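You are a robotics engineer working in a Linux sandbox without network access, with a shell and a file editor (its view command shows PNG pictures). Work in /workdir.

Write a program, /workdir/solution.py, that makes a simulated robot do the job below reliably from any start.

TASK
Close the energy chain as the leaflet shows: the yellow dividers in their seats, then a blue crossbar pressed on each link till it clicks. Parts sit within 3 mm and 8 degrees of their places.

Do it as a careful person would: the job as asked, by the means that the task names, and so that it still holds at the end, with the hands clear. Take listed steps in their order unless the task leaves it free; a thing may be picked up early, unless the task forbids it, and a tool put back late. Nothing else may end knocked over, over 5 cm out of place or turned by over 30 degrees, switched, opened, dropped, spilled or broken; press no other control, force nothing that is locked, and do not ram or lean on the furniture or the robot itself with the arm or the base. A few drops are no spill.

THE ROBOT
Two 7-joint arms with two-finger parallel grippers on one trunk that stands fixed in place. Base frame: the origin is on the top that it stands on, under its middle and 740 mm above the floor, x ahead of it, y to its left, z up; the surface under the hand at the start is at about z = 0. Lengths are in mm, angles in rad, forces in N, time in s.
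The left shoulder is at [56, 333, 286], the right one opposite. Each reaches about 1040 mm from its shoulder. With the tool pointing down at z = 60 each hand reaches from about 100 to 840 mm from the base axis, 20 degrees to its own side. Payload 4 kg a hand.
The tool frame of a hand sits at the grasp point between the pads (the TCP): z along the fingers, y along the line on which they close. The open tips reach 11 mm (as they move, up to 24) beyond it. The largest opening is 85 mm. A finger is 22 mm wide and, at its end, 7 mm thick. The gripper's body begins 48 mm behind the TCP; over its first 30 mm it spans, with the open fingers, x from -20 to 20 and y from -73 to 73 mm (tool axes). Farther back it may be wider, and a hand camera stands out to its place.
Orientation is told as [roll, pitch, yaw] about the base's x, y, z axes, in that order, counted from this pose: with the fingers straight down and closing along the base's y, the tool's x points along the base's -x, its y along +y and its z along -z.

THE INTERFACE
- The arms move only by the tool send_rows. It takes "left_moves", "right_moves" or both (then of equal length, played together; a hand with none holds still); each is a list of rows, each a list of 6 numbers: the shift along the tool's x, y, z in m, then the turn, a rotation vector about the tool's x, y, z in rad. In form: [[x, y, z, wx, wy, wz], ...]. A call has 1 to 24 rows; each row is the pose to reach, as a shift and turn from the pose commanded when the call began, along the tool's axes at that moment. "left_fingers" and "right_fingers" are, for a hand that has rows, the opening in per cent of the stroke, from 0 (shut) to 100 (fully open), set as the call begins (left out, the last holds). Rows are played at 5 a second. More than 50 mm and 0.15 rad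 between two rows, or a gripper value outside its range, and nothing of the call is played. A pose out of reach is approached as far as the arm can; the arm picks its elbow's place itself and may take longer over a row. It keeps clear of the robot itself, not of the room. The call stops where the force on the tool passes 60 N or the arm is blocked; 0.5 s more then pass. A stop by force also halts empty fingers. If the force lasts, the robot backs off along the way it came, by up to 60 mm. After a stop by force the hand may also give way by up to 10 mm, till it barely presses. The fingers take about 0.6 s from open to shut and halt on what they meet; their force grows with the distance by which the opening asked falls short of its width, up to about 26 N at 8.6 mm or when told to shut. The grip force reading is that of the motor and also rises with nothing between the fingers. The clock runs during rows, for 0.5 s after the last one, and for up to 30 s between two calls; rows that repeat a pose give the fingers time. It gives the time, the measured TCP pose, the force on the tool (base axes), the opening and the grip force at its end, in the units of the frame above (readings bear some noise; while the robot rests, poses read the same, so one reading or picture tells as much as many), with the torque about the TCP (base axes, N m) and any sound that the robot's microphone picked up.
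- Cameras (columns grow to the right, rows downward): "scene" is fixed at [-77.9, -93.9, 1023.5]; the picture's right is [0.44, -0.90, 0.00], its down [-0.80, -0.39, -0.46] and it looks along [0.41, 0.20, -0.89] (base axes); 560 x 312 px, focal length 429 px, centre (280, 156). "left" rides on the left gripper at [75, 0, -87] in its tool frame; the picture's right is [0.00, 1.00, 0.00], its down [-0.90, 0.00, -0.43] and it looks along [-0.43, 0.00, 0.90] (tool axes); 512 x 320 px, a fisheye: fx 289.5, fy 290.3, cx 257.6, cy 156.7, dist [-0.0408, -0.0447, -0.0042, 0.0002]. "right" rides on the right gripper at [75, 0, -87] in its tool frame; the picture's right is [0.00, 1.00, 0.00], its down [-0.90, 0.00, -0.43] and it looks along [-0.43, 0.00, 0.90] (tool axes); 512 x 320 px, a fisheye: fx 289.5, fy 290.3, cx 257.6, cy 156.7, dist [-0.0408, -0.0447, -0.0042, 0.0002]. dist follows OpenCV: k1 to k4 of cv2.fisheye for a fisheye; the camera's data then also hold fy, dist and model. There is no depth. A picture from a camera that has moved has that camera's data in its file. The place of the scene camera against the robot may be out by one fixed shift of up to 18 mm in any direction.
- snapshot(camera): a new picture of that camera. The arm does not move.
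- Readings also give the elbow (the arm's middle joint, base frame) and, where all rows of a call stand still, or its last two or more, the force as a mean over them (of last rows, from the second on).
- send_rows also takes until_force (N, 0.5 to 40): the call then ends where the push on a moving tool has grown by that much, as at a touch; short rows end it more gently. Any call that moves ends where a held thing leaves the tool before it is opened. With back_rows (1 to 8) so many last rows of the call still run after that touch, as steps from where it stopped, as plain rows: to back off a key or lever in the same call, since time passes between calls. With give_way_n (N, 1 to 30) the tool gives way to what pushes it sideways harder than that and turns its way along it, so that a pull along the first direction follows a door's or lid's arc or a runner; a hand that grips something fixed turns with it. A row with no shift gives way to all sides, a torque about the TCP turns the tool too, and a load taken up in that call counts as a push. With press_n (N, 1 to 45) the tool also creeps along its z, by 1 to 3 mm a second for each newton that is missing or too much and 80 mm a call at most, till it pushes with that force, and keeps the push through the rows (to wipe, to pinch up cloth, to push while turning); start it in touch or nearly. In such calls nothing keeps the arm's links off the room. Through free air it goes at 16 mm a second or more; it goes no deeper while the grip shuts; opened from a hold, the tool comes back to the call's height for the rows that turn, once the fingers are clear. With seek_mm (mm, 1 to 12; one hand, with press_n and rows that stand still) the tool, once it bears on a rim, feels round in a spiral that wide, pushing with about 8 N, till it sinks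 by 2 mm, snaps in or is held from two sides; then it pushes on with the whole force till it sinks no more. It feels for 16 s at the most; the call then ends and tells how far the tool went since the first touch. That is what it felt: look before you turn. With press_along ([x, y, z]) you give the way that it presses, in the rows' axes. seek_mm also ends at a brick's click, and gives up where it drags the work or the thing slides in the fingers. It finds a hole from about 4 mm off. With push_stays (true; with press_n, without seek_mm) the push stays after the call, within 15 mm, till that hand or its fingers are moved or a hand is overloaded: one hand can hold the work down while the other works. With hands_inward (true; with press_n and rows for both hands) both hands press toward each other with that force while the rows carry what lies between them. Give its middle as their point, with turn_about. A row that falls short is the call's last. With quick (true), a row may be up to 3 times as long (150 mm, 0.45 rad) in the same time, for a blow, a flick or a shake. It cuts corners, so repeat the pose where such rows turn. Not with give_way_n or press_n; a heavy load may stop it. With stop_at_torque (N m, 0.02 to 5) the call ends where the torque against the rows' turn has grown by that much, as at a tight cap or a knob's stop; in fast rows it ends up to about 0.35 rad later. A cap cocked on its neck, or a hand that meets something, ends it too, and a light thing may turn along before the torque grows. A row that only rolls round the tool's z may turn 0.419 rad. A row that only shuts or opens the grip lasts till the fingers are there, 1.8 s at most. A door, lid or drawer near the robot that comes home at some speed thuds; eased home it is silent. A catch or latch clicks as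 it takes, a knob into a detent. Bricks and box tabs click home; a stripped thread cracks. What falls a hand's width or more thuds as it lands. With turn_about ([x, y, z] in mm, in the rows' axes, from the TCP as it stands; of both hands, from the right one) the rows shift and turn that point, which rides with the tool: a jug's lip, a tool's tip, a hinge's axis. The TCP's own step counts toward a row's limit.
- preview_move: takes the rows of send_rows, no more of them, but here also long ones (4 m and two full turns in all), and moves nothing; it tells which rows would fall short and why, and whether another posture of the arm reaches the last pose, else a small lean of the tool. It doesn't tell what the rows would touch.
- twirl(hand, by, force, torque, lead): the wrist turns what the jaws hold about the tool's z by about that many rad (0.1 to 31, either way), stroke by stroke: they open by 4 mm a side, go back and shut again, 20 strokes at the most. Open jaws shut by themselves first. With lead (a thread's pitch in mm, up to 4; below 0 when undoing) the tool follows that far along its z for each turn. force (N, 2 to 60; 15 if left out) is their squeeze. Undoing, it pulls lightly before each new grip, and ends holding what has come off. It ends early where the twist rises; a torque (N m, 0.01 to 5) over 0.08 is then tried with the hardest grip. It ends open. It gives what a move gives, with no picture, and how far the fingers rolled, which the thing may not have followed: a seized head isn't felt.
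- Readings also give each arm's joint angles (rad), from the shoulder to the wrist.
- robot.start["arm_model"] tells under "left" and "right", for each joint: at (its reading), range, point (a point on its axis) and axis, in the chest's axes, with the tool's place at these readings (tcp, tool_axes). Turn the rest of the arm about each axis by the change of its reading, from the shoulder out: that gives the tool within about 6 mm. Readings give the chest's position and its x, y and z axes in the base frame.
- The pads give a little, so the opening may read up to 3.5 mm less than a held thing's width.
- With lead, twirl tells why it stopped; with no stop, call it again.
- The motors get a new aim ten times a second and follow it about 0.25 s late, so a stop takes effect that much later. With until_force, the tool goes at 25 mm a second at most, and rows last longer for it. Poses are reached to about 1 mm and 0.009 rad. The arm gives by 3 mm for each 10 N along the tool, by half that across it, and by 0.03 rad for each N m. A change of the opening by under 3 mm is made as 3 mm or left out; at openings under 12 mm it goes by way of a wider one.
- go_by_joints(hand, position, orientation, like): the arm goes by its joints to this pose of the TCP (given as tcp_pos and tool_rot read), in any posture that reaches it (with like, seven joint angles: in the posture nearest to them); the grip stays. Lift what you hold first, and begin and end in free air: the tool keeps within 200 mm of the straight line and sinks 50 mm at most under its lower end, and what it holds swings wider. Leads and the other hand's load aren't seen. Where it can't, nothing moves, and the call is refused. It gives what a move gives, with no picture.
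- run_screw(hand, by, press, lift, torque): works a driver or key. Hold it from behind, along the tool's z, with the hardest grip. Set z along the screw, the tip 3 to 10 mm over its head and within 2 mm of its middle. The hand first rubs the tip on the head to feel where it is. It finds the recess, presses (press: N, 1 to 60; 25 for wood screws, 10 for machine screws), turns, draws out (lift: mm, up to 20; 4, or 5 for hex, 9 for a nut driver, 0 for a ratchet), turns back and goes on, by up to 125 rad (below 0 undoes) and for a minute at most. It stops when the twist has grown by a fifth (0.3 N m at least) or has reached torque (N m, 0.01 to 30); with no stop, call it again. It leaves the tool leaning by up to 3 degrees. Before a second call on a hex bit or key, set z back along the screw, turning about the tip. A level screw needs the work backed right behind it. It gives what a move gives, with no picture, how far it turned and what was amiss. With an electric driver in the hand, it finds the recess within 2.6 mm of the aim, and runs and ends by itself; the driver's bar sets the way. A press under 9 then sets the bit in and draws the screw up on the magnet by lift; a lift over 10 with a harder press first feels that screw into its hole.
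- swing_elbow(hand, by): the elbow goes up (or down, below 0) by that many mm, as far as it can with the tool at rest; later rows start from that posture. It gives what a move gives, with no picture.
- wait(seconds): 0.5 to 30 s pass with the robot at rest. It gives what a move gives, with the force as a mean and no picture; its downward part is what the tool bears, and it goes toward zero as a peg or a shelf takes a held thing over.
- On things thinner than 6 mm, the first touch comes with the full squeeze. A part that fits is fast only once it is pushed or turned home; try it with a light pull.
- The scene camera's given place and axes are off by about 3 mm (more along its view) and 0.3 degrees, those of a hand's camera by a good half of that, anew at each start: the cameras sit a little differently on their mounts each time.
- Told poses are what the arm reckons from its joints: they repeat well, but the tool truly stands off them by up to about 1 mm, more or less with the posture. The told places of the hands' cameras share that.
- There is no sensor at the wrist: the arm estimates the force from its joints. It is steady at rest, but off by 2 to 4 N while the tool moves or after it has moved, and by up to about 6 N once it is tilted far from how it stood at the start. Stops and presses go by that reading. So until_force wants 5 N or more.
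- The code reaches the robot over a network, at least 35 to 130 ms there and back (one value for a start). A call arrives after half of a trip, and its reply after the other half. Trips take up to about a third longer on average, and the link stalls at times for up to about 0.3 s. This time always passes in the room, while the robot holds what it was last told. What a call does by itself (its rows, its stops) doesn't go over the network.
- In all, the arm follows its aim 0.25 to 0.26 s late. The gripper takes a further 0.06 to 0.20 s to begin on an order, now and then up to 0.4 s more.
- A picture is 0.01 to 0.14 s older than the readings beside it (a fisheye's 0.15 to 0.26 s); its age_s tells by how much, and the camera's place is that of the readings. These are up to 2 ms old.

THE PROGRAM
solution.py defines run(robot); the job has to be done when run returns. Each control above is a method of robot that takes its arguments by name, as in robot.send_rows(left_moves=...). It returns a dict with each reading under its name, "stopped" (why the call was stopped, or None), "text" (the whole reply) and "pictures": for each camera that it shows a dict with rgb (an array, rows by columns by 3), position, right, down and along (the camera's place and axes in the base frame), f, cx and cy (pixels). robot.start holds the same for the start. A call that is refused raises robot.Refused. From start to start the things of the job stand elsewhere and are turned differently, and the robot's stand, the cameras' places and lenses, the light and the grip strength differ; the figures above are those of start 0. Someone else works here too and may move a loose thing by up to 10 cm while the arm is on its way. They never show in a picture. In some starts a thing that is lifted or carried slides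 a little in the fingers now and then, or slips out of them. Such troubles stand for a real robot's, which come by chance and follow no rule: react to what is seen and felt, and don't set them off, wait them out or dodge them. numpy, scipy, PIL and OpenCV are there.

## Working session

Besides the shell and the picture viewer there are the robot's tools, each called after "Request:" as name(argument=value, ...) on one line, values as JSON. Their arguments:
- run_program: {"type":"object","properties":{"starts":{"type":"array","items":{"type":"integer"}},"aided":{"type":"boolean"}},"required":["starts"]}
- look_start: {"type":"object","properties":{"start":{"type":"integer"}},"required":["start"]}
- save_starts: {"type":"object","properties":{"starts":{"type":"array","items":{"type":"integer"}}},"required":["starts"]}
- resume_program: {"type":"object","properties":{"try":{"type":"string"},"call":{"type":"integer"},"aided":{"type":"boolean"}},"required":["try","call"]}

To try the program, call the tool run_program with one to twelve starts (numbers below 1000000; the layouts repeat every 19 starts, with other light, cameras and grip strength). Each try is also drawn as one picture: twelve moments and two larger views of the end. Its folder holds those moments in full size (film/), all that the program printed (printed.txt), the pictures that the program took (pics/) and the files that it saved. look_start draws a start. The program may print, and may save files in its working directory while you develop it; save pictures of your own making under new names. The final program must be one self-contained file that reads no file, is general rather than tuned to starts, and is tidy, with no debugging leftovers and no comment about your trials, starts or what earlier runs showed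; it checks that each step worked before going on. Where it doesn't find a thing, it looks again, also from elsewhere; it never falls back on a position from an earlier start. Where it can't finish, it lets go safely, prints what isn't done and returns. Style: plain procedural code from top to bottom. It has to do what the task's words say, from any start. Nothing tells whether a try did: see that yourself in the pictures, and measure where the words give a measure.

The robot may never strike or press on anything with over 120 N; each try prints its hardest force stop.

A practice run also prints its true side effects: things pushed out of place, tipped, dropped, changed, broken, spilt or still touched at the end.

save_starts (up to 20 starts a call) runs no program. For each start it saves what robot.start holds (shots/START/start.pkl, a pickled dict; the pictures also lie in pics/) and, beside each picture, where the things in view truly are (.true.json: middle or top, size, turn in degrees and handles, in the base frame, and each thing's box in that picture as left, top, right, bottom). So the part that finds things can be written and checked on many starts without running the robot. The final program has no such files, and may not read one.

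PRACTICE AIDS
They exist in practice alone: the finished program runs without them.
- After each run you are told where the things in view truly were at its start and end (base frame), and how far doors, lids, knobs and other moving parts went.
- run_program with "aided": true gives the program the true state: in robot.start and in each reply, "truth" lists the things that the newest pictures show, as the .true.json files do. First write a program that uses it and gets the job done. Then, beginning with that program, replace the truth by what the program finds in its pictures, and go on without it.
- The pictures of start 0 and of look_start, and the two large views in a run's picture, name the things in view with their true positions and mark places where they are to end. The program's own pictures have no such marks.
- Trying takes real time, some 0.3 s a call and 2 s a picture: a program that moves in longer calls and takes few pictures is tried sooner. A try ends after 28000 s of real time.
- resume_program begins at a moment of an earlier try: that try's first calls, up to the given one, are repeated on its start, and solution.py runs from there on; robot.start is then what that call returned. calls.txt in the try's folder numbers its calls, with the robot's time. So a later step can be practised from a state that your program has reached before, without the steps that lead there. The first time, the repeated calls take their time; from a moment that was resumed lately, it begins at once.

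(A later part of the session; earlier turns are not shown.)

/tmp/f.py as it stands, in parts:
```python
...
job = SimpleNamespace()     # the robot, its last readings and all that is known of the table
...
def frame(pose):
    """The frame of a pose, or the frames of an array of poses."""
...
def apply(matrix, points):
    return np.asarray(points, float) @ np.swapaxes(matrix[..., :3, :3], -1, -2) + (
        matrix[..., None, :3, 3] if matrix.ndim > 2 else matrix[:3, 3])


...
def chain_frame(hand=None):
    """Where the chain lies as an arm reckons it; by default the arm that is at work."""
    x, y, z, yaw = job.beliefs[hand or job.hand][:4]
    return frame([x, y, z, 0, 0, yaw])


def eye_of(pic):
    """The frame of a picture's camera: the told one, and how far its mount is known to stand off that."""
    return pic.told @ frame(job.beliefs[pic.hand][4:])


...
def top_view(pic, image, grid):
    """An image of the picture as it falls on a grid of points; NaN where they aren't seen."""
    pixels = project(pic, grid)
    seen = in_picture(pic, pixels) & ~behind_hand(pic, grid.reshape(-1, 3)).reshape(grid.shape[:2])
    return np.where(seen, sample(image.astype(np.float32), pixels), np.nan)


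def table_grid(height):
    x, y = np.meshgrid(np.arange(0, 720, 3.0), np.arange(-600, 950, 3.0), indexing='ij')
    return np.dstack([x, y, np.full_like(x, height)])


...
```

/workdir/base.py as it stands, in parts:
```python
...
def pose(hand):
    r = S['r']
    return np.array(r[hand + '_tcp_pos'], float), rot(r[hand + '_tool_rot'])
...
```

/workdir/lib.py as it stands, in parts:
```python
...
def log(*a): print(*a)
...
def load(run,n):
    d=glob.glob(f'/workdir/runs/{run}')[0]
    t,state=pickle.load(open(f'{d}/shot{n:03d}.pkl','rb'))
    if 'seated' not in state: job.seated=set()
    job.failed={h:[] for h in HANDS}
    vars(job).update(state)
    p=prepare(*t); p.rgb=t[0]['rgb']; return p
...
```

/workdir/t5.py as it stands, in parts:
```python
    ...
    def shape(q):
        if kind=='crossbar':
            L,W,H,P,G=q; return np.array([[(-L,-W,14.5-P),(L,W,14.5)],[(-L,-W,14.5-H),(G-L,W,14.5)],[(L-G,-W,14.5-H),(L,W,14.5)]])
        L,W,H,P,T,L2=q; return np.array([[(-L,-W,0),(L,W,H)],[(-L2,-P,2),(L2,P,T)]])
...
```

```bash
cd /workdir && sed -n 1,320p src/c_job.py
```

```text
# ---------------------------------------------------------------- knowing the table

def view_pose(point, height, yaw, lean=0.44):
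    """The pose in which the camera stands at a height over a point; the usual lean makes it look down."""
    pose = np.array([0, 0, 0, 0, lean, yaw], float)
    pose[:3] = np.array([point[0], point[1], height]) - apply(frame(pose), CAMERA)
    return pose


def survey(x):
    """Pictures of the whole table, taken from above along a line across it."""
    pics = []
    for hand, other, stations in (('left', 'right', (380, 550, 720)), ('right', 'left', (-230, -70, 90, 250))):
        park(other)
        for y in stations:
            if travel(hand, view_pose((x, y), 400, SIDE[hand] * np.pi / 2), WIDE, lowest=280):
                pics.append(take_picture(hand))
    return pics


def use(hand):
    """Gives the table to one hand. The first time, it looks at the chain from three sides to set its camera by."""
    park(HANDS[1 - HANDS.index(hand)])
    job.hand = hand
    if hand in job.calibrated:
        return
    job.calibrated.add(hand)
    pics = []
    for turned, height in ((1.5, 180), (0, 220), (-1.5, 180)):
        for y in (0, 70, -70, 140, -140):
            point = apply(chain_frame(), (0, y, 0))
            pose = view_pose(point, height, easy_yaw(hand, np.r_[point, 0, 0, 0]) + turned, 0.3)
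            if room(hand, pose[None], hand_balls(WIDE))[0] > 10 and travel(hand, pose, WIDE, lowest=90):
                pics.append(take_picture(hand))
                break
    for _ in range(2):
        job.doubt[hand] = FIRST_DOUBT
        for pic in pics:
            fit_chain(pic)
    log('calibrated', hand, job.beliefs[hand], [getattr(pic, 'agreement', 0) for pic in pics])


def view_costs(hand, point, distance):
    """Poses from which a hand's camera could look at a point, and what speaks against each."""
    poses = np.array([(0, 0, more + distance, 0, lean, yaw) for more in (0, 70, 160)
                      for lean in (-0.6, -0.3, 0, 0.4, 0.7) for yaw in np.arange(12) * np.pi / 6])
    frames = shift(*point) @ frame(poses * (0, 0, 0, 1, 1, 1)) @ frame(poses * (0, 0, 1, 0, 0, 0))
    costs, poses = (poses[:, 2] - distance) / 100, pose_for(hand, frames)
    eyes = apply(frames, CAMERA[None])[:, 0]
    for height in (5, 15, 30):
        costs += screened(eyes, point + (0, 0, height - MIDDLE['divider'][2]), tall_things() + [(chain_frame(), CHAIN)])
    costs[(room(hand, poses, hand_balls(WIDE)) < 8) | (clutter(poses, hand_balls(WIDE)) < 15)] = np.inf
    return poses, costs + 0.5 * np.abs(poses[:, 4]), (eyes - point) / norm(eyes - point, axis=1, keepdims=True)


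def look_at(point, distance, count=3):
    """Pictures of a point from sides that lie well apart."""
    pics, sides = [], []
    options = {hand: view_costs(hand, point, distance) for hand in HANDS}
    for hand in sorted(HANDS, key=lambda hand: np.sort(options[hand][1])[:25].mean() - 0.3 * (hand == job.hand)):
        poses, costs, ways = options[hand]
        for _ in range(count + 4):
            apart = np.min([np.full(len(ways), 0.75)] + [norm(ways - side, axis=1) for side in sides], 0)
            best = np.argmin(costs - 4 * apart + 0.1 * np.abs(poses[:, 5] - hand_pose(hand)[5]))
            if len(pics) == count or np.isinf(costs[best]):
                break
            use(hand)
            costs[best] = np.inf
            if travel(hand, poses[best], WIDE):
                pics.append(take_picture(hand))
                sides.append(ways[best])
        if len(pics) >= min(count, 2):
            break
    return pics


def parts_near(kind, point, radius):
    return [part for part in job.parts if part.kind == kind and norm((middle_of(part) - point)[:2]) < radius]


def forget(parts):
    job.parts = [old for old in job.parts if not any(old is part for part in parts)]


def note_parts(pic):
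    """Lists the parts that stand in a picture; of two views of a part the better one stays."""
    finds = [part for kind in SHAPE for part in standing_parts(pic, kind)]
    for part in finds:
        same = parts_near(part.kind, middle_of(part), 19)
        forget(same)
        job.parts.append(min(same + [part], key=lambda find: find.doubt - 10 * find.sure))
    return finds


def examine(kind, point):
    """Looks at a spot from several sides, and lists anew the parts there, loose or seated."""
    job.disturbed |= in_chain(point)
    pics = look_at(point, 80)
    forget(parts_near(kind, point, 30))
    if len(pics) < 2:
        return
    for part in job.parts:
        seen, cover = coverage(part.kind, SHAPE[part.kind], part.frame, pics)
        forget([part] * int(seen > 0.6 and cover < 0.3))
    for part in lying_parts(pics, kind, point):
        part.sure = True
        forget(parts_near(kind, middle_of(part), 12))
        for number in range(6):
            errors = inv(both_ways(seat_frame(kind, number))) @ part.frame
            if (np.abs(pose_of(errors)) < (2.5, 2.5, 2.5, 0.2, 0.2, 0.2)).all(1).any():
                job.seated.add((kind, number))
                break
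        else:
            job.parts.append(part)


def known(kind):
    return sum(part.kind == kind for part in job.parts) + sum(seat[0] == kind for seat in job.seated)


def search(kind, point=None):
    """Looks for a part that isn't on the list: round a point first, then all over the table."""
    wanted = known(kind) + 1
    grid = [(x, y, 11) for x in (-170, 0, 150) for y in (-320, -110, 110, 300)] + [(300, -300, 11), (300, 300, 11)]
    stations = list(apply(chain_frame(), grid))
    if point is not None:
        point = np.r_[point[:2], 11]
        stations = [point] + sorted(stations, key=lambda station: norm(station - point))
    examined = []
    for station in stations:
        solids = lookalikes(kind, job.parts, 7)
        spots = [spot for pic in look_at(station, 200) for _, spot, size in spots_of(pic, kind, solids)
                 if 0.25 < size < 2 and norm(spot - station) < 220]
        log('search', kind, station, np.array(spots))
        for spot in sorted(spots, key=lambda spot: norm(spot - station)):
            if all(norm(spot - old) > 35 for old in examined):
                examined.append(spot)
                examine(kind, spot)
                if known(kind) >= wanted:
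                    return True
    return False


def find_again(kind, point):
    """Finds a part that was last known at a point, and is off the list."""
    wanted = known(kind) + 1
    examine(kind, point)
    if known(kind) < wanted and known(kind) < 6:
        search(kind, point)


def sits(pic, kind, number):
    """Whether a picture shows a part in its seat."""
    chain = fit_chain(pic)
    place = seat_frame(kind, number) if chain is None else chain @ frame(SEATS[kind][number])
    job.seated.discard((kind, number))
    part = fit_near(pic, kind, SEATED[kind], place, place, (3, 3, 0, 0, 0, 0))
    log('sits', kind, part and (pose_of(inv(place) @ part.frame)[:2], part.misfit, part.cover, part.seen))
    return part is not None and part.misfit < 1.3 and part.cover > 0.8 and norm((part.frame - place)[:3, 3]) < 2.5


# ---------------------------------------------------------------- choosing grips

def make_grips(tips, thickness, costs, seats):
    """Grips for frames of the fingertips in the part's frame: each both ways round, opened wide and narrowly."""
    grips = np.zeros((len(tips), 2, 2), [('frame', float, (4, 4)), ('thickness', float), ('opening', float),
                                         ('cost', float), ('seats', bool)])
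    grips['frame'] = both_ways(tips[:, None] @ shift(z=TIP))[:, :, None]
    grips['thickness'] = np.reshape(thickness, (-1, 1, 1))
    grips['opening'] = grips['thickness'] + (15, NARROW)
    grips['cost'] = np.reshape(costs, (-1, 1, 1)) + (0, 10)
    grips['seats'] = seats
    return grips.ravel()


def seat_grips(kind):
    """The grips with which a part fits into its seat."""
    tips = frame([(0, 0, GRIP_Z[kind] + 6 * abs(np.sin(lean)), 0, lean, 0) for lean in LEANS])
    return make_grips(tips, THICKNESS[kind], 0, True)


def edge_points(kind):
    """Points close together along the edges of a part."""
    corners = np.array(list(itertools.product((0, 1), repeat=3)))
    edges = [(low + a * (high - low), low + b * (high - low)) for low, high in SHAPE[kind]
             for a, b in itertools.combinations(corners, 2) if np.sum(a != b) == 1]
    return np.vstack([np.linspace(a, b, int(40 * norm(b - a) / SIZE[kind]) + 2) for a, b in edges])


def pinch(part, tips):
    """Grips near these frames of the fingertips: each set round the part and drawn back till the hand is clear.

    A grip costs more the more it is askew, the less deep the pads bite and the more the part would spin in it.
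    """
    x, y, z = np.moveaxis(apply(inv(tips), edge_points(part.kind)).astype(np.float32), 2, 0)
    sides, back = np.array([-y, y]), np.zeros((len(tips), 1), np.float32)
    for _ in range(6):
        bite = np.where(np.abs(y) < 60, np.minimum(11 - np.abs(x), z - back), -99)
        outer = np.where(bite > -1, sides, -99).max(2)
        centred = tips @ frame(np.c_[0 * back, (outer[1] - outer[0]) / 2, back, np.zeros((len(tips), 3))])
        poses, width = pose_of(part.frame @ centred @ shift(z=TIP)), outer.sum(0)
        crowd = np.min([clutter(poses, hand_balls(width + more), [part]) for more in (-2, NARROW)], 0)
        back += 1.5 * np.maximum(1.2 - crowd, 0)[:, None]
    costs = 15 + 40 * np.arccos(np.minimum(np.abs(tips[:, :3, 1]).max(1), 1))
    for depth, weight in ((1, 150), (2.5, 50), (4.5, 20)):
        slopes = (outer - np.where(bite > depth, sides, -99).max(2)) / (depth + 1)
        costs += weight * (np.minimum(slopes, 1) ** 2).sum(0)
    touching = (bite > -1) & (sides > outer[..., None] - 0.7)
    for along in (x, z):
        apart = np.where(touching, along, 99).min(2).max(0) - np.where(touching, along, -99).max(2).min(0)
        costs += 60 * np.clip(apart / width, 0, 1) ** 2
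    good = (bite.max(1) > 2) & (width < 50) & (crowd > 0)
    return make_grips(centred[good], width[good], costs[good], False)


def odd_grips(part, count=2400):
    """Grips for a part as it lies, drawn at random: square to its faces, and in the chain any other way too."""
    cramped = in_chain(middle_of(part))
    closing = job.dice.choice(turn((0, 0, np.pi / 2), 0, (0, np.pi / 2, 0)), count)
    up = (part.frame @ closing)[:, 2]
    tips = closing @ turn(pitch=np.arctan2(up[:, 0], up[:, 2]) + job.dice.uniform(-1.2, 1.2, count))
    if cramped:
        tips[::2] = inv(part.frame) @ turn(*job.dice.normal(0, (0.15, 0.4, 9), (count // 2, 3)).T)
    tips[:, :3, 3] = job.dice.choice(edge_points(part.kind), count)
    grips = pinch(part, tips @ frame(job.dice.uniform((-13, 0, -14, 0, 0, 0), (13, 0, -4, 0, 0, 0), (count, 6))))
    for _ in range(3 if cramped and len(grips) else 0):
        best = grips[np.argsort(grips['cost'] + slant_costs(part.frame @ grips['frame'], grips['opening']))[:150]]
        changes = job.dice.normal((0, 0, -1.5, 0, 0, 0), (1.5, 0, 1, 0.07, 0.12, 0.12), (count // 3, 6))
        grips = np.r_[grips, pinch(part, job.dice.choice(best['frame'], len(changes)) @ shift(z=-TIP) @ frame(changes))]
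    return grips


def slant_costs(frames, openings):
    """What speaks against hand frames wherever on the table they are: how they lean, and how low they come."""
    tilt, roll = np.arccos(np.clip(frames[:, 2, 2], -1, 1)), np.abs(frames[:, 2, 1])
    costs = 20 * tilt + 40 * np.maximum(tilt - 0.6, 0) + 40 * roll + 3 * (frames[:, 2, 0] > 0.05)
    costs[(tilt > 1.3) | (roll > 0.6)] = np.inf
    left = np.flatnonzero(np.isfinite(costs))
    balls = hand_balls(openings[left])
    lowest = (apply(frames[left], balls[..., :3])[..., 2] - balls[..., 3]).min(1, initial=99)
    costs[left] += np.where(lowest < 1, np.inf, 3 * np.maximum(4 - lowest, 0))
    return costs


def stance_costs(hand, frames, openings, least=0.0):
    """What speaks against each of these hand frames for taking a part or setting it down."""
    openings = np.broadcast_to(openings, len(frames))
    costs = slant_costs(frames, openings)
    left = np.flatnonzero(np.isfinite(costs))
    if not len(left):
        return costs
    poses, balls = pose_for(hand, frames[left]), hand_balls(openings[left])
    over = backed(poses, HOVER)
    over[:, 2] = np.maximum(over[:, 2], CRUISE)
    space = np.minimum(room(hand, poses, balls), room(hand, over, balls))
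    crowd = np.min([clutter(backed(poses, distance), balls) for distance in (0, 12, 28)], 0)
    costs[left] += (np.maximum(15 + 100 * (1 - frames[left, 2, 2]) - space, 0) + 4 * np.maximum(4 - crowd, 0)
                    + 2 * np.abs(poses[:, 5] - easy_yaw(hand, poses)))
    costs[left[(space < 0) | (crowd < least)]] = np.inf
    for pose in job.failed[hand]:
        apart = np.abs((poses - pose) / (8, 8, 8, 0.1, 0.1, 0.2)).max(1)
        costs[left] += np.where(apart < 1, np.inf, 30 * (apart < 4))
    return costs


def taking_costs(kind, places, grips):
    """The cost of taking a part, by hand, place and grip. The camera has to see it from above first."""
    costs = np.array([stance_costs(hand, (places[:, None] @ grips['frame']).reshape(-1, 4, 4),
                                   np.tile(grips['opening'], len(places))) for hand in HANDS])
    eyes = apply(places[:, None] @ grips['frame'], CAMERA[None])[:, :, 0] + (0, 0, HOVER)
    blind = [screened(row, apply(place, MIDDLE[kind]), tall_things()) for row, place in zip(eyes, places)]
    return costs.reshape(2, len(places), -1) + grips['cost'] + 40 * np.array(blind)


def seating_costs(kind, number, grips):
    """The cost of setting a part into its seat, by hand and grip."""
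    frames = (both_ways(seat_frame(kind, number))[:, None] @ grips['frame']).reshape(-1, 4, 4)
    opening = THICKNESS[kind] + LET_GO[True]
    return np.array([stance_costs(hand, frames, opening).reshape(2, -1).min(0) for hand in HANDS])


def choose_part(kind, numbers):
    """The part for the first of these seats, chosen so that the rest can reach their seats too."""
    parts = [part for part in job.parts if part.kind == kind]
    grips = seat_grips(kind)
    taking = taking_costs(kind, np.array([part.frame for part in parts]), grips)
    seating = np.array([seating_costs(kind, number, grips) for number in numbers])
    costs = np.minimum((seating[:, :, None] + taking).min((1, 3)), np.minimum(taking.min((0, 2)), 300) + 150)
    for index, part in enumerate(parts):
        y = abs(apply(inv(chain_frame()), middle_of(part))[1])
        costs[:, index] += (20 * max(y - 345, 0) + 100 * part.misfit) * (not part.sure)
        costs[0, index] += norm(middle_of(part) - hand_pose(job.hand)[:3]) / 200 - 300 * part.sure - 5000
    return parts[linear_sum_assignment(costs)[1][0]]


def table_places(part, number):
    """Free places beside the chain, by way of resting, and the cost of going on from each to a seat."""
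    kind = part.kind
    spots = [shift(x, y) for x in (-165, -115, 115, 165) for y in range(-280, 211, 70)]
    spots = [spot for spot in chain_frame() @ spots
             if all(box_distance(apply(inv(other.frame), spot[:3, 3]), SHAPE[other.kind]) > SIZE[kind] + 15
                    for other in job.parts)]
    spots = (np.reshape(spots, (-1, 1, 4, 4)) @ turn(yaw=np.arange(8) * np.pi / 4)).reshape(-1, 4, 4)
    grips = seat_grips(kind)[::2]
    standing = (taking_costs(kind, spots, grips) + seating_costs(kind, number, grips)[:, None]).min((0, 2))
    leaning = taking_costs(kind, spots, make_grips(frame([[0, 0, 12, 0, 0.85, 0]]), 20, 50, False)[::2]).min((0, 2))
    far = sum(norm((spots - end)[:, :2, 3], axis=1) for end in (part.frame, seat_frame(kind, number))) / 30
    as_it_is = shift(*-middle_of(part)[:2], 1 - apply(part.frame, edge_points(kind))[:, 2].min()) @ part.frame
    rests = [(as_it_is, 2.5)] + [(lying, regrips) for *pose, regrips in RESTS[kind]
                                 for lying in both_ways(frame([0, 0, *pose]))[:1 + bool(regrips)]]
    weight = 0.15 if in_chain(middle_of(part)) else 1
    return [(spots @ lying, far + weight * 150 * regrips + np.minimum(standing if regrips < 1 else leaning + 20, 200))
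            for lying, regrips in rests]


def choose_grip(part, number):
    """The hand and the grip that take a part to its seat, or else to a better place on the table."""
    kind, grips = part.kind, seat_grips(part.kind)
```

```bash
cd /workdir && sed -n 320,610p src/c_job.py; cat src/d_run.py src/dbg.py; cat lib.py
```

```text
    kind, grips = part.kind, seat_grips(part.kind)
    costs = taking_costs(kind, part.frame[None], grips)[:, 0] + seating_costs(kind, number, grips)
    if in_chain(middle_of(part)):
        costs[:], grips['seats'] = np.inf, False
    if costs.min() > 150:
        grips = np.r_[grips, odd_grips(part)]
        taking = taking_costs(kind, part.frame[None], grips)[:, 0]
        costs = np.pad(costs, ((0, 0), (0, len(grips) - costs.shape[1])), constant_values=np.inf)
        for places, onward in table_places(part, number):
            openings = grips['thickness'] + LET_GO[False]
            hopes = taking + slant_costs(places[0] @ grips['frame'], openings)
            for row, hand in enumerate(HANDS):
                for index in np.argsort(hopes[row])[:24:4]:
                    if np.isfinite(hopes[row, index]):
                        setting = stance_costs(hand, places @ grips['frame'][index], openings[index])
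                        costs[row, index] = min(costs[row, index], 60 + taking[row, index] + (setting + onward).min())
    costs[HANDS.index(job.hand)] -= 10
    row, index = np.unravel_index(costs.argmin(), costs.shape)
    log('grip', kind, pose_of(part.frame), HANDS[row], pose_of(part.frame @ grips['frame'][index])[2:], np.arccos(min(1, np.abs(grips['frame'][index][:3, 1]).max())), grips[index][['thickness', 'opening', 'cost']], costs.min())
    return (HANDS[row], grips[index]) if np.isfinite(costs.min()) else (None, None)


# ---------------------------------------------------------------- handling the parts

def holding(grip):
    width = job.now[job.hand + '_gripper_width']
    return width > 1.2 and (abs(width - grip['thickness']) < 3 or not grip['seats'])


def go_over(pose, opening=None):
    """Brings the hand above a pose to which it can then go down; notes the pose if it can't."""
    hand, over = job.hand, backed(pose, HOVER)
    if norm(over[:2] - hand_pose(hand)[:2]) < 15 and np.abs(over - hand_pose(hand))[3:].sum() < 0.3:
        return move(hand, over, opening=opening)
    if travel(hand, over, opening, then=[line(over, pose)]):
        return True
    job.failed[hand].append(pose)
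    return False


def look_again(part):
    """Puts a part's place right by a view from where the hand stands. Tells whether it is still there."""
    kind, middle, pic = part.kind, middle_of(part), take_picture(job.hand)
    forget([part])
    if part.sure:
        seen, cover = coverage(kind, SHAPE[kind], part.frame, [pic])
        find = fit_near(pic, kind, SHAPE[kind], part.frame, shift(*middle), (1, 1, 0, 0, 0, 0.02), job.parts)
        finds = [find] if find is not None and find.misfit < 0.7 and find.cover > 0.8 else []
        finds += [part] if seen < 0.5 or cover > 0.75 else []
    else:
        finds = [find for find in note_parts(pic) if find.kind == kind and norm(middle_of(find) - middle) < 19]
    log('close look', kind, part.sure, [(pose_of(f.frame) - pose_of(part.frame), f.misfit, f.cover, f.seen) for f in finds])
    if finds:
        forget(parts_near(kind, middle_of(finds[0]), 12))
        part.frame = min(both_ways(finds[0].frame), key=lambda place: angle_between(place, part.frame))
        part.misfit, part.doubt = finds[0].misfit, finds[0].doubt
        job.parts.append(part)
    return bool(finds)


def take(part, grip):
    """Looks at a part from close by, grips it and lifts it. Gives its frame in the hand, or None."""
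    hand, kind = job.hand, part.kind
    pose = pose_for(hand, part.frame @ grip['frame'])
    for _ in range(3):
        if not go_over(pose, grip['opening']):
            return None
        if not look_again(part):
            job.failed[hand].append(pose)
            find_again(kind, middle_of(part))
            return None
        aimed, pose = pose, pose_for(hand, part.frame @ grip['frame'])
        if np.isinf(stance_costs(hand, frame(pose[None]), grip['opening'], -1)[0]):
            job.failed[hand].append(aimed)
            return None
        if norm(pose[:2] - aimed[:2]) < 6 and abs(wrap(pose[5] - aimed[5])) < 0.25:
            break
    move(hand, backed(pose, 25))
    move(hand, pose, 8, until_force=8)
    miss = pose_of(inv(frame(hand_pose(hand))) @ frame(pose))
    forget([part])
    if norm(miss[:3]) < 3:
        set_fingers(hand, 0)
        log('closed', job.now[hand + '_gripper_width'], miss[:3])
        if holding(grip) and (not in_chain(pose[:3]) or move(hand, backed(pose, 20), 5, until_force=15)):
            move(hand, backed(pose, HOVER), 15)
            if holding(grip):
                return frame(miss * (1, 0, 1, 0, 1, 0)) @ inv(grip['frame'])
    log('MISSED', miss[:3], job.now[hand + '_gripper_width'], hand_pose(hand)[2] - pose[2])
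    job.failed[hand].append(pose)
    set_fingers(hand, grip['opening'])
    move(hand, backed(pose, HOVER))
    find_again(kind, middle_of(part))
    return None


def see_in_hand(pic, kind, held):
    """A part's frame in the hand, put right for how it has slid between the pads."""
    tips = pic.hand_frame @ shift(z=-TIP)
    part = fit_near(pic, kind, SHAPE[kind], pic.hand_frame @ held, tips, (1, 0.3, 1, 0, 0.02, 0))
    log('in hand', kind, part and (pose_of(inv(tips) @ part.frame @ inv(held) @ shift(z=-TIP)), part.misfit, part.cover, part.seen))
    return held if part is None or part.misfit > 0.6 or part.cover < 0.8 else inv(pic.hand_frame) @ part.frame


def set_down(kind, grip, held, place, into_seat):
    """Carries a held part over a place, looks, and lowers it by touch. Tells whether it stands there."""
    hand, on_chain = job.hand, inv(chain_frame()) @ place
    first = pose = pose_for(hand, place @ inv(held))
    if not go_over(pose):
        return False
    for attempt in range(3):
        move(hand, backed(pose, GAP), 15)
        if not holding(grip):
            return False
        pic = take_picture(hand)
        chain = fit_chain(pic) if into_seat else None
        held[:] = see_in_hand(pic, kind, held)
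        pose = pose_for(hand, (chain_frame() if chain is None else chain) @ on_chain @ inv(held))
        if np.isinf(stance_costs(hand, frame(pose[None]), grip['thickness'], -1.5)[0]):
            break
        move(hand, backed(pose, GAP - 4), 15)
        move(hand, backed(pose, -3), 3, until_force=8)
        log('short', hand_pose(hand)[2] - pose[2], hand_pose(hand)[:2] - pose[:2])
        if into_seat and hand_pose(hand)[2] - pose[2] > 2 and holding(grip):
            push(hand, 14, seek_mm=3 + attempt)
            log('SEEK short', hand_pose(hand)[2] - pose[2], hand_pose(hand)[:2] - pose[:2])
        if hand_pose(hand)[2] - pose[2] < 3.5 or not into_seat:
            return holding(grip)
    job.failed[hand] += [first, pose]
    move(hand, backed(first, HOVER), 15)
    return False


def carry(part, grip, held, number):
    """Sets a held part into its seat, or else on the table. Gives the place, and whether it is the seat."""
    kind = part.kind
    points = apply(held, points_in(SHAPE[kind], 12))
    job.load = np.c_[points, np.ones(len(points))]
    for into_seat in (True, False)[not grip['seats']:]:
        options = [(both_ways(seat_frame(kind, number)), np.zeros(2))] if into_seat else table_places(part, number)
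        places, onward = (np.concatenate(column) for column in zip(*options))
        for _ in range(2 if into_seat else 10):
            costs = stance_costs(job.hand, places @ inv(held), grip['thickness'] + LET_GO[into_seat]) + onward
            if np.isinf(costs.min()) or not holding(grip):
                break
            log('place', into_seat, pose_of(places[costs.argmin()]), costs.min())
            if set_down(kind, grip, held, places[costs.argmin()], into_seat):
                return places[costs.argmin()], into_seat
        if not holding(grip):
            return None, False
    back = pose_for(job.hand, part.frame @ inv(held))
    travel(job.hand, backed(back, HOVER))
    move(job.hand, raised(hand_pose(job.hand), back[2] - hand_pose(job.hand)[2]), 6, until_force=8)
    return None, False


def bring(part, hand, grip, number):
    """Moves a part on toward its seat, and sees where it has come to rest."""
    kind = part.kind
    use(hand)
    held = take(part, grip)
    if held is None:
        return
    place, in_seat = carry(part, grip, held, number)
    job.load = np.zeros((0, 4))
    pose, width = hand_pose(hand), job.now[hand + '_gripper_width']
    log('LOST' if not holding(grip) else 'release', kind, pose, width)
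    set_fingers(hand, width + (NARROW if place is None else LET_GO[in_seat]))
    move(hand, backed(pose, max(min(HOVER, 130 - pose[2]), 0)), 15)
    if in_seat and sits(take_picture(hand), kind, number):
        job.seated.add((kind, number))
    elif place is not None:
        find_again(kind, apply(place, MIDDLE[kind]))
    else:
        search(kind, apply(frame(pose), (0, 0, -TIP)))


def poise(spots):
    """Brings the shut fingertips just over one of these frames. Gives the pose in which they touch it, or None."""
    stances = [turn(pitch=lean) @ shift(11 * np.sign(-lean), 0, TIP) for lean in LEANS]
    frames = np.array([spot @ stance for spot in spots for stance in stances])
    for _ in range(6):
        costs = np.array([stance_costs(hand, shift(z=4) @ frames, 0) + 100 * (hand != job.hand) for hand in HANDS])
        costs += [10 * angle_between(option, frame(hand_pose(job.hand))) for option in frames]
        row, index = np.unravel_index(costs.argmin(), costs.shape)
        if np.isinf(costs.min()):
            break
        use(HANDS[row])
        pose = pose_for(job.hand, frames[index])
        if go_over(raised(pose, 4), 0):
            move(job.hand, raised(pose, 8))
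            return pose
    return None


def drag(part):
    """Draws a part that can't be gripped a little way along under the fingertips. Tells whether they reached it."""
    points = apply(part.frame, edge_points(part.kind))
    tops = points[points[:, 2] > points[:, 2].max() - 1.5]
    top = tops[norm(tops - job.dice.choice(tops), axis=1) < 25].mean(0)
    pose = poise(shift(*top) @ turn(yaw=pose_of(chain_frame())[5] + np.arange(8) * np.pi / 4))
    if pose is None:
        return False
    ways = apply(turn(yaw=pose_of(chain_frame())[5] + np.arange(8) * np.pi / 4), [[22, 0, 0]])[:, 0]
    shifts = frame(np.c_[ways, 0 * ways])
    costs = np.minimum(stance_costs(job.hand, shifts @ frame(raised(pose, 4)), 0), 500)
    costs += job.dice.uniform(0, 15, len(ways)) - 3 * np.minimum(clearance(SHAPE[part.kind], shifts @ part.frame), 0)
    way = np.r_[ways[costs.argmin()], 0, 0, 0]
    log('drag', pose, way, costs.min())
    push(job.hand, 5)
    push(job.hand, 5, rows_for(job.hand, line(hand_pose(job.hand), hand_pose(job.hand) + way, 2)))
    move(job.hand, raised(hand_pose(job.hand) - way / 3, 3), 3)
    move(job.hand, raised(hand_pose(job.hand), HOVER), 8)
    forget([part])
    find_again(part.kind, middle_of(part))
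    return True


def advance(part, number):
    """Takes a part one step nearer to a seat. Tells whether a hand could get at it."""
    hand, grip = choose_grip(part, number)
    if hand is None or grip['cost'] > job.dice.uniform(100, 400):
        if drag(part):
            return True
    if hand is not None:
        bring(part, hand, grip, number)
    return hand is not None


def press_home(number):
    """Presses on a seated crossbar with the shut fingertips till it clicks, or finds it again if it isn't down."""
    seat = seat_frame('crossbar', number)
    for x, force in PRESSES:
        pose = poise(both_ways(seat @ shift(x, 0, SHAPE['crossbar'][..., 2].max())))
        if pose is None:
            continue
        push(job.hand, force)
        proud = hand_pose(job.hand)[2] - pose[2]
        log('pressed', proud, job.clicks)
        move(job.hand, raised(pose, HOVER))
        if abs(proud) > 2.5 and not job.clicks:
            job.seated.discard(('crossbar', number))
            find_again('crossbar', apply(seat, MIDDLE['crossbar']))
            return
        if job.clicks:
            break
    job.pressed[number], job.clicks = job.clicks > 0, 0


def check_dividers():
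    """Looks at the dividers that no crossbar covers yet, and finds again each that isn't in its seat."""
    job.disturbed = False
    for link in (0, 2, 4):
        if ('crossbar', link) not in job.seated:
            pics = look_at(apply(chain_frame(), (0, LINKS[link], RIM_Z)), 90, 2)
            for number in (link, link + 1):
                if all([sits(pic, 'divider', number) for pic in pics]):
                    job.seated.add(('divider', number))
                else:
                    find_again('divider', apply(seat_frame('divider', number), MIDDLE['divider']))
    job.disturbed = False


def open_seats(kind):
    return [number for number in range(6) if (kind, number) not in job.seated]


def next_step():
    """Does what is due next. Tells whether there is reason to go on."""
    strays = [part for part in job.parts if in_chain(middle_of(part))]
    unpressed = [number for number in range(6) if ('crossbar', number) in job.seated and number not in job.pressed]
    kind = 'divider' if open_seats('divider') else 'crossbar'
    if strays and advance(strays[0], (open_seats(strays[0].kind) + [0])[0]):
        return True
    if kind == 'crossbar' and job.disturbed:
        check_dividers()
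    elif kind == 'crossbar' and unpressed:
        press_home(unpressed[0])
    elif not open_seats(kind):
        return False
    elif any(part.kind == kind for part in job.parts):
        part = choose_part(kind, open_seats(kind))
        if not advance(part, open_seats(kind)[0]):
            forget([part])
    else:
        return search(kind)
    return True


def run(robot):
    job.robot, job.now, job.hand, job.dice = robot, robot.start, 'right', np.random.default_rng(0)
    job.calibrated, job.failed, job.load = set(), {hand: [] for hand in HANDS}, np.zeros((0, 4))
    job.leaflets, job.parts, job.seated = [], [], set()
    job.pressed, job.clicks, job.disturbed = {}, 0, True

    for x in (320, 260, 380):
        believe((x, 0, 0, 0))
        pics = survey(x)
        if find_chain(pics):
            break
    else:
        print('Not done: the chain was not found, so no part was set.')
        return
    job.leaflets = find_leaflets(pics)
    for pic in pics:
        pic.eye = eye_of(pic)
        note_parts(pic)
    log('chain', job.beliefs, [pose_of(l)[[0, 1, 5]] for l in job.leaflets])
    log(*['\n%s %s m%.2f c%.2f' % (p.kind, pose_of(p.frame)[[0, 1, 5]], p.misfit, p.cover) for p in job.parts])

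    most, idle = 0, 0
    while idle < PATIENCE and next_step():
        idle = 0 if len(job.seated) > most else idle + 1
        most = max(most, len(job.seated))
    park(job.hand)

    undone = [f'a divider of link {number // 2 * 2 + 1} is not in its seat' for number in open_seats('divider')]
    undone += [f'link {number + 1} has no crossbar clicked on' for number in range(6) if not job.pressed.get(number)]
    print('Not done: ' + '; '.join(undone) if undone else 'Done: six dividers seated, six crossbars clicked on.')


# ---- development wrapper
import pickle as _pickle, time as _time
import warnings; warnings.simplefilter("ignore")
np.set_printoptions(suppress=True, precision=2, linewidth=200, legacy='1.25')
_log = open('log.txt', 'w', buffering=1)
def _short(x):
    if isinstance(x, (float, np.floating)): return round(float(x), 2)
    if isinstance(x, (list, tuple)): return [_short(y) for y in x]
    return x
def log(*a):
    print(*[str(_short(x)).replace('array', '') for x in a], file=_log)
_shots = []
_prepare = prepare
def prepare(shot, hand, hand_frame, opening):
    _pickle.dump(((shot, hand, hand_frame, opening), {k: v for k, v in vars(job).items() if k not in ('robot', 'now', 'grips')}), open('shot%03d.pkl' % len(_shots), 'wb'))
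    log('   [shot %d]' % len(_shots), hand, 'call', _Spy.calls, 'cpu', _time.process_time())
    _shots.append(0)
    return _prepare(shot, hand, hand_frame, opening)
class _Spy:
    calls = 0
    def __init__(self, robot):
        self._r, self.start, self.Refused = robot, robot.start, robot.Refused
    def __getattr__(self, name):
        def call(**k):
            r = getattr(self._r, name)(**k)
            _Spy.calls += 1
            h = 'left' if 'left_moves' in k or k.get('hand') == 'left' else 'right'
            if name == 'preview_move':
                if 'fall short' in r['text']:
                    log('   preview', h, r['text'][:400])
            elif name != 'snapshot':
                t = r['text']
                snd = [l.split('; the commanded')[0].replace('the force on the tool changed by as much as was asked','touch') for l in t.split('\n') if not l.startswith(('left', 'right', 'chest', 't:'))]
                log('   #%d %s %s t=%.1f n=%d' % (_Spy.calls, name[:4], h[0], r['t'], len(k.get(h + '_moves', []))), {a[-7:]: b if not isinstance(b, float) else round(b) for a, b in k.items() if 'moves' not in a and 'along' not in a} or '',
                    np.array(r[h + '_tcp_pos']), np.round(r[h + '_tool_rot'], 3).tolist(), 'F', np.array(r[h + '_wrist_force']), 'w', r[h + '_gripper_width'], r[h + '_grip_force'], 'STOP' if r['stopped'] else '', snd or '')
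            return r
        return call
_run = run
def run(robot):
    _run(_Spy(robot))
import pickle,sys,time,glob,os,json
def log(*a): print(*a)
for f in ('a_head','a_parts','b_move','c_job'): exec(open(f'/workdir/src/{f}.py').read())
from PIL import Image
import warnings; warnings.simplefilter('ignore')
np.set_printoptions(suppress=True,precision=2,linewidth=200,legacy='1.25')
def corners(boxes):
    pick = np.array(list(itertools.product((False, True), repeat=3)))
    return np.where(pick, boxes[:, None, 1], boxes[:, None, 0]).reshape(-1, 3)
def load(run,n):
    d=glob.glob(f'/workdir/runs/{run}')[0]
    t,state=pickle.load(open(f'{d}/shot{n:03d}.pkl','rb'))
    if 'seated' not in state: job.seated=set()
    job.failed={h:[] for h in HANDS}
    vars(job).update(state)
    p=prepare(*t); p.rgb=t[0]['rgb']; return p
def canvas(p,box=(0,0,512,320),s=1):
    im=cv2.resize(p.rgb[box[1]:box[3],box[0]:box[2]],None,fx=s,fy=s,interpolation=cv2.INTER_CUBIC)
    def px(q): return ((np.asarray(q)-box[:2]+0.5)*s-0.5)
    return im,px
def around(p,point,r=50,s=3):
    u=np.clip(project(p,np.asarray(point,float)),r,(512-r,320-r)).astype(int)
    return canvas(p,(u[0]-r,u[1]-r,u[0]+r,u[1]+r),s)
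def dots(im,q,c=(255,0,255),r=1):
    for u in q:
        if np.isfinite(u).all() and np.abs(u).max()<5000: cv2.circle(im,tuple(np.round(u*16).astype(int).tolist()),int(r*16),c,-1,cv2.LINE_AA,4)
def wire(im,px,p,kind,F,c=(255,0,0)):
    for b in SHAPE[kind]:
        C=apply(F,corners(b[None])); q=px(project(p,C))
        for i in range(8):
            for k in (1,2,4):
                if not i&k: cv2.line(im,tuple(np.round(q[i]*16).astype(int).tolist()),tuple(np.round(q[i|k]*16).astype(int).tolist()),c,1,cv2.LINE_AA,4)
def tag(im,t): cv2.putText(im,str(t),(3,14),0,0.5,(255,0,255),1,cv2.LINE_AA); return im
def sheet(ims,cols=3,out='v/a.png'):
    ims=list(ims)
    while len(ims)%cols: ims.append(ims[0]*0)
    Image.fromarray(np.vstack([np.hstack(ims[k:k+cols]) for k in range(0,len(ims),cols)])).save('/workdir/'+out)
if __name__=='__main__':
    sheet([tag(canvas(load(sys.argv[1],int(n)))[0],n) for n in sys.argv[2:]])
```

```bash
cd /workdir && ls runs | tr '\n' ' '; cat > t11.py <<'E'
from lib import *
import sys
def scores(pics):
    grid = table_grid(0)
    rises, seen = np.zeros(grid.shape[:2]), np.zeros(grid.shape[:2])
    for pic in pics:
        light = np.log(top_view(pic, pic.hsv[..., 2] * (1 - pic.hsv[..., 1]) + 30, grid))
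        ahead = np.minimum(np.roll(light, -2, 0), np.roll(light, -3, 0))
        behind = np.maximum(np.roll(light, 2, 0), np.roll(light, 4, 0))
        rise = np.clip((ahead - behind) / 0.15, -0.2, 1)
        rises += np.nan_to_num(rise)
        seen += np.isfinite(rise)
    edge = np.where(seen > 0, rises / np.maximum(seen, 1) - 0.35, 0).astype(np.float32)
    edge[apply(inv(chain_frame()), grid)[..., 0] < 100] = 0
    out=[]
    for _ in range(4):
        tries = []
        for yaw in np.arange(-0.3, 0.301, 0.01):
            line = np.zeros((45, 141), np.float32)
            line[np.round(22 - np.sin(yaw) * np.arange(-70, 71)).astype(int), np.arange(141)] = 1 / 141
            score = cv2.filter2D(edge, -1, line, borderType=cv2.BORDER_CONSTANT)
            tries.append((score.max(), *grid.reshape(-1, 3)[score.argmax()], 0, 0, yaw))
        score, *pose = max(tries)
        out.append((round(float(score),2),int(pose[0]),int(pose[1]),round(float(pose[5]),2)))
        edge[np.abs(apply(inv(frame(pose)), grid)[..., 1]) < 240] = 0
    return out
for d in sorted(glob.glob('runs/*')):
    r=os.path.basename(d)
    if not any(r.startswith(a) for a in sys.argv[1:]): continue
    if not os.path.exists(d+'/shot007.pkl'): continue
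    try:
        pics=[load(r,n) for n in range(7)]
        load(r,7)
    except Exception as e:
        print(r,e); continue
    for p in pics: p.eye=eye_of(p)
    print(r, np.round(job.beliefs['right'][[0,1,3]],2), scores(pics), flush=True)
E
python3 t11.py 01
```

```text
002_start1 003_start0 004_start0 005_start0 006_start0 006_start11 006_start13 006_start2 006_start4 006_start5 006_start7 006_start8 007_start0 008_start0 009_start0 009_start4 010_start1 010_start2 010_start3 010_start4 010_start5 010_start7 010_start8 010_start9 011_start3 011_start4 011_start5 011_start9 012_start0 012_start1 013_start10 013_start11 013_start12 013_start6 013_start7 013_start8 014_start0 014_start1 015_start13 015_start14 016_start15 016_start16 017_start17 017_start18 018_start19 018_start20 018_start21 018_start22 018_start23 018_start24 018_start25 018_start26 018_start27 018_start28 018_start29 018_start30 010_start1 [305.02 157.58   0.  ] [(0.63, 516, 180, 0.05), (0.29, 714, -33, 0.02), (0.27, 429, 948, -0.03), (0.16, 429, -534, -0.05)]
010_start2 [308.89 255.49  -0.  ] [(0.61, 495, 213, 0.09), (0.23, 717, 537, 0.02), (0.22, 540, -354, 0.02), (0.14, 426, 927, -0.01)]
010_start3 [258.84 107.7    0.  ] [(0.63, 480, 117, 0.0), (0.34, 375, 831, 0.0), (0.31, 708, -111, -0.04), (0.27, 696, 552, 0.04)]
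010_start4 [309.46 355.56  -0.  ] [(0.63, 534, 354, 0.02), (0.38, 537, -249, -0.01), (0.22, 717, 750, -0.02), (0.14, 450, 222, -0.18)]
010_start5 [261.37 107.8    0.  ] [(0.63, 483, 108, 0.0), (0.3, 705, 417, -0.01), (0.3, 717, -114, -0.03), (0.25, 378, 684, -0.03)]
010_start7 [310.77 454.65  -0.  ] [(0.64, 537, 450, 0.0), (0.52, 540, -153, 0.0), (0.18, 717, 756, 0.02), (0.15, 714, 60, 0.01)]
010_start8 [211.15 154.09  -0.  ] [(0.62, 435, 150, 0.01), (0.41, 444, 852, 0.01), (0.36, 435, -459, 0.02), (0.29, 642, 600, 0.08)]
010_start9 [259.93 157.52   0.  ] [(0.64, 477, 72, -0.03), (0.44, 705, 516, -0.02), (0.22, 387, -534, -0.02), (0.2, 378, 804, -0.05)]
011_start3 [259.3  107.51   0.  ] [(0.63, 483, 117, -0.01), (0.31, 453, 828, -0.05), (0.3, 705, -111, -0.01), (0.26, 699, 510, 0.03)]
011_start4 [310.36 354.98  -0.  ] [(0.63, 534, 354, 0.0), (0.37, 537, -246, 0.0), (0.23, 717, 750, -0.02), (0.14, 447, 222, -0.16)]
011_start5 [260.77 107.79   0.  ] [(0.63, 486, 108, -0.02), (0.3, 453, 828, -0.04), (0.29, 717, -117, 0.0), (0.28, 699, 540, 0.03)]
011_start9 [259.77 157.34   0.  ] [(0.64, 477, 72, -0.03), (0.44, 705, 516, -0.02), (0.22, 387, -528, -0.02), (0.21, 378, 798, -0.05)]
012_start0 [309.15 105.75  -0.  ] [(0.64, 534, 108, -0.02), (0.29, 552, 807, -0.05), (0.24, 717, -84, -0.01), (0.11, 444, -588, 0.02)]
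012_start1 [305.69 157.63   0.  ] [(0.63, 516, 183, 0.03), (0.29, 717, -33, 0.0), (0.26, 426, 900, -0.02), (0.15, 435, -528, -0.02)]
013_start10 [307.89 104.89   0.  ] [(0.64, 531, 120, 0.0), (0.28, 549, 801, 0.02), (0.28, 717, -87, 0.0), (0.14, 438, -591, -0.01)]
013_start11 [310.27 253.61   0.  ] [(0.64, 531, 255, 0.0), (0.22, 540, -354, 0.02), (0.1, 714, 369, -0.01), (0.09, 438, 501, -0.14)]
013_start12 [260.68 155.64   0.  ] [(0.64, 477, 51, 0.05), (0.45, 702, 513, 0.0), (0.26, 375, 798, 0.01), (0.2, 387, -537, -0.02)]
013_start6 [310.09 105.19  -0.  ] [(0.64, 534, 105, 0.02), (0.3, 552, 801, -0.01), (0.25, 717, -84, 0.0), (0.11, 441, -588, -0.01)]
013_start7 [310.51 454.81  -0.  ] [(0.64, 534, 453, -0.02), (0.52, 540, -153, 0.01), (0.18, 717, 663, 0.01), (0.15, 714, 57, 0.01)]
013_start8 [211.01 154.15   0.  ] [(0.62, 432, 150, 0.02), (0.41, 444, 852, 0.02), (0.36, 438, -456, 0.03), (0.29, 645, 570, 0.07)]
014_start0 [309.18 105.93   0.  ] [(0.64, 531, 108, 0.0), (0.29, 552, 804, 0.0), (0.25, 717, -84, 0.0), (0.14, 438, -528, -0.05)]
014_start1 [305.17 157.41   0.  ] [(0.63, 516, 180, 0.05), (0.29, 717, -30, 0.0), (0.28, 429, 945, -0.03), (0.16, 429, -534, -0.05)]
015_start13 [209.26 104.59   0.  ] [(0.63, 432, 105, 0.02), (0.48, 441, 804, 0.01), (0.31, 657, -123, 0.0), (0.26, 645, 525, 0.03)]
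015_start14 [310.92 157.93   0.  ] [(0.63, 528, 189, 0.05), (0.29, 714, -93, 0.03), (0.22, 555, 852, 0.0), (0.12, 462, 744, 0.04)]
016_start15 [259.22 107.54  -0.  ] [(0.63, 483, 108, -0.02), (0.32, 453, 822, -0.05), (0.3, 714, -117, 0.01), (0.28, 696, 555, 0.05)]
016_start16 [308.37 153.65   0.  ] [(0.63, 537, 156, 0.0), (0.3, 429, 888, -0.03), (0.25, 717, -36, 0.0), (0.11, 714, 270, -0.01)]
017_start17 [309.05 153.88  -0.  ] [(0.64, 519, 135, 0.02), (0.24, 429, 936, -0.02), (0.23, 717, -39, 0.0), (0.17, 714, 435, -0.02)]
017_start18 [310.36 156.89  -0.  ] [(0.3, 540, 159, 0.0), (0.22, 558, 852, -0.04), (0.15, 717, -30, 0.0), (0.11, 459, 744, 0.04)]
018_start19 [307.83 104.18   0.  ] [(0.63, 531, 105, 0.0), (0.29, 549, 801, 0.0), (0.26, 717, -105, 0.0), (0.11, 459, 693, 0.04)]
018_start20 [309.71 155.46  -0.  ] [(0.63, 519, 180, 0.03), (0.29, 717, -36, 0.0), (0.24, 432, 912, -0.03), (0.09, 717, 429, 0.01)]
018_start21 [310.45 256.11   0.  ] [(0.62, 498, 213, 0.08), (0.22, 537, -351, -0.01), (0.15, 426, 948, 0.0), (0.11, 717, 372, 0.0)]
018_start22 [259.1  105.27  -0.  ] [(0.64, 480, 117, 0.0), (0.34, 450, 822, -0.04), (0.32, 708, -120, 0.0), (0.27, 699, 489, 0.02)]
018_start23 [311.95 355.98  -0.  ] [(0.63, 537, 351, -0.01), (0.38, 543, -249, 0.02), (0.14, 447, 222, -0.16), (0.13, 717, 465, 0.02)]
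018_start24 [258.78 107.64   0.  ] [(0.63, 480, 108, 0.0), (0.35, 375, 828, 0.0), (0.3, 708, -117, 0.04), (0.28, 702, 387, -0.01)]
018_start25 [310.27 104.28  -0.  ] [(0.64, 531, 105, 0.0), (0.3, 552, 804, -0.05), (0.25, 717, -87, -0.01), (0.16, 438, -531, -0.05)]
018_start26 [308.32 456.66  -0.  ] [(0.64, 534, 453, -0.01), (0.53, 537, -150, 0.0), (0.2, 717, 657, 0.01), (0.15, 714, 60, 0.01)]
018_start27 [211.7  154.57   0.  ] [(0.63, 432, 153, 0.02), (0.42, 441, 852, 0.01), (0.36, 441, -456, 0.05), (0.29, 654, 450, 0.09)]
018_start28 [260.18 157.75   0.  ] [(0.64, 480, 75, -0.04), (0.43, 705, 513, 0.0), (0.19, 372, 723, -0.06), (0.19, 453, -528, 0.08)]
018_start29 [308.75 102.99  -0.  ] [(0.64, 534, 120, -0.02), (0.29, 552, 807, -0.05), (0.27, 717, -90, -0.01), (0.11, 438, -594, -0.01)]
018_start30 [310.16 255.2   -0.  ] [(0.64, 531, 255, 0.0), (0.23, 540, -351, 0.0), (0.2, 717, 594, -0.01), (0.14, 426, 855, -0.02)]
```

```bash
cd /workdir && python3 lib.py 018_start23 0 1 2 3 4 5 6 && cp v/a.png v/b.png && python3 lib.py 018_start27 0 1 2 3 4 5 6
```

```text
(no output)
```

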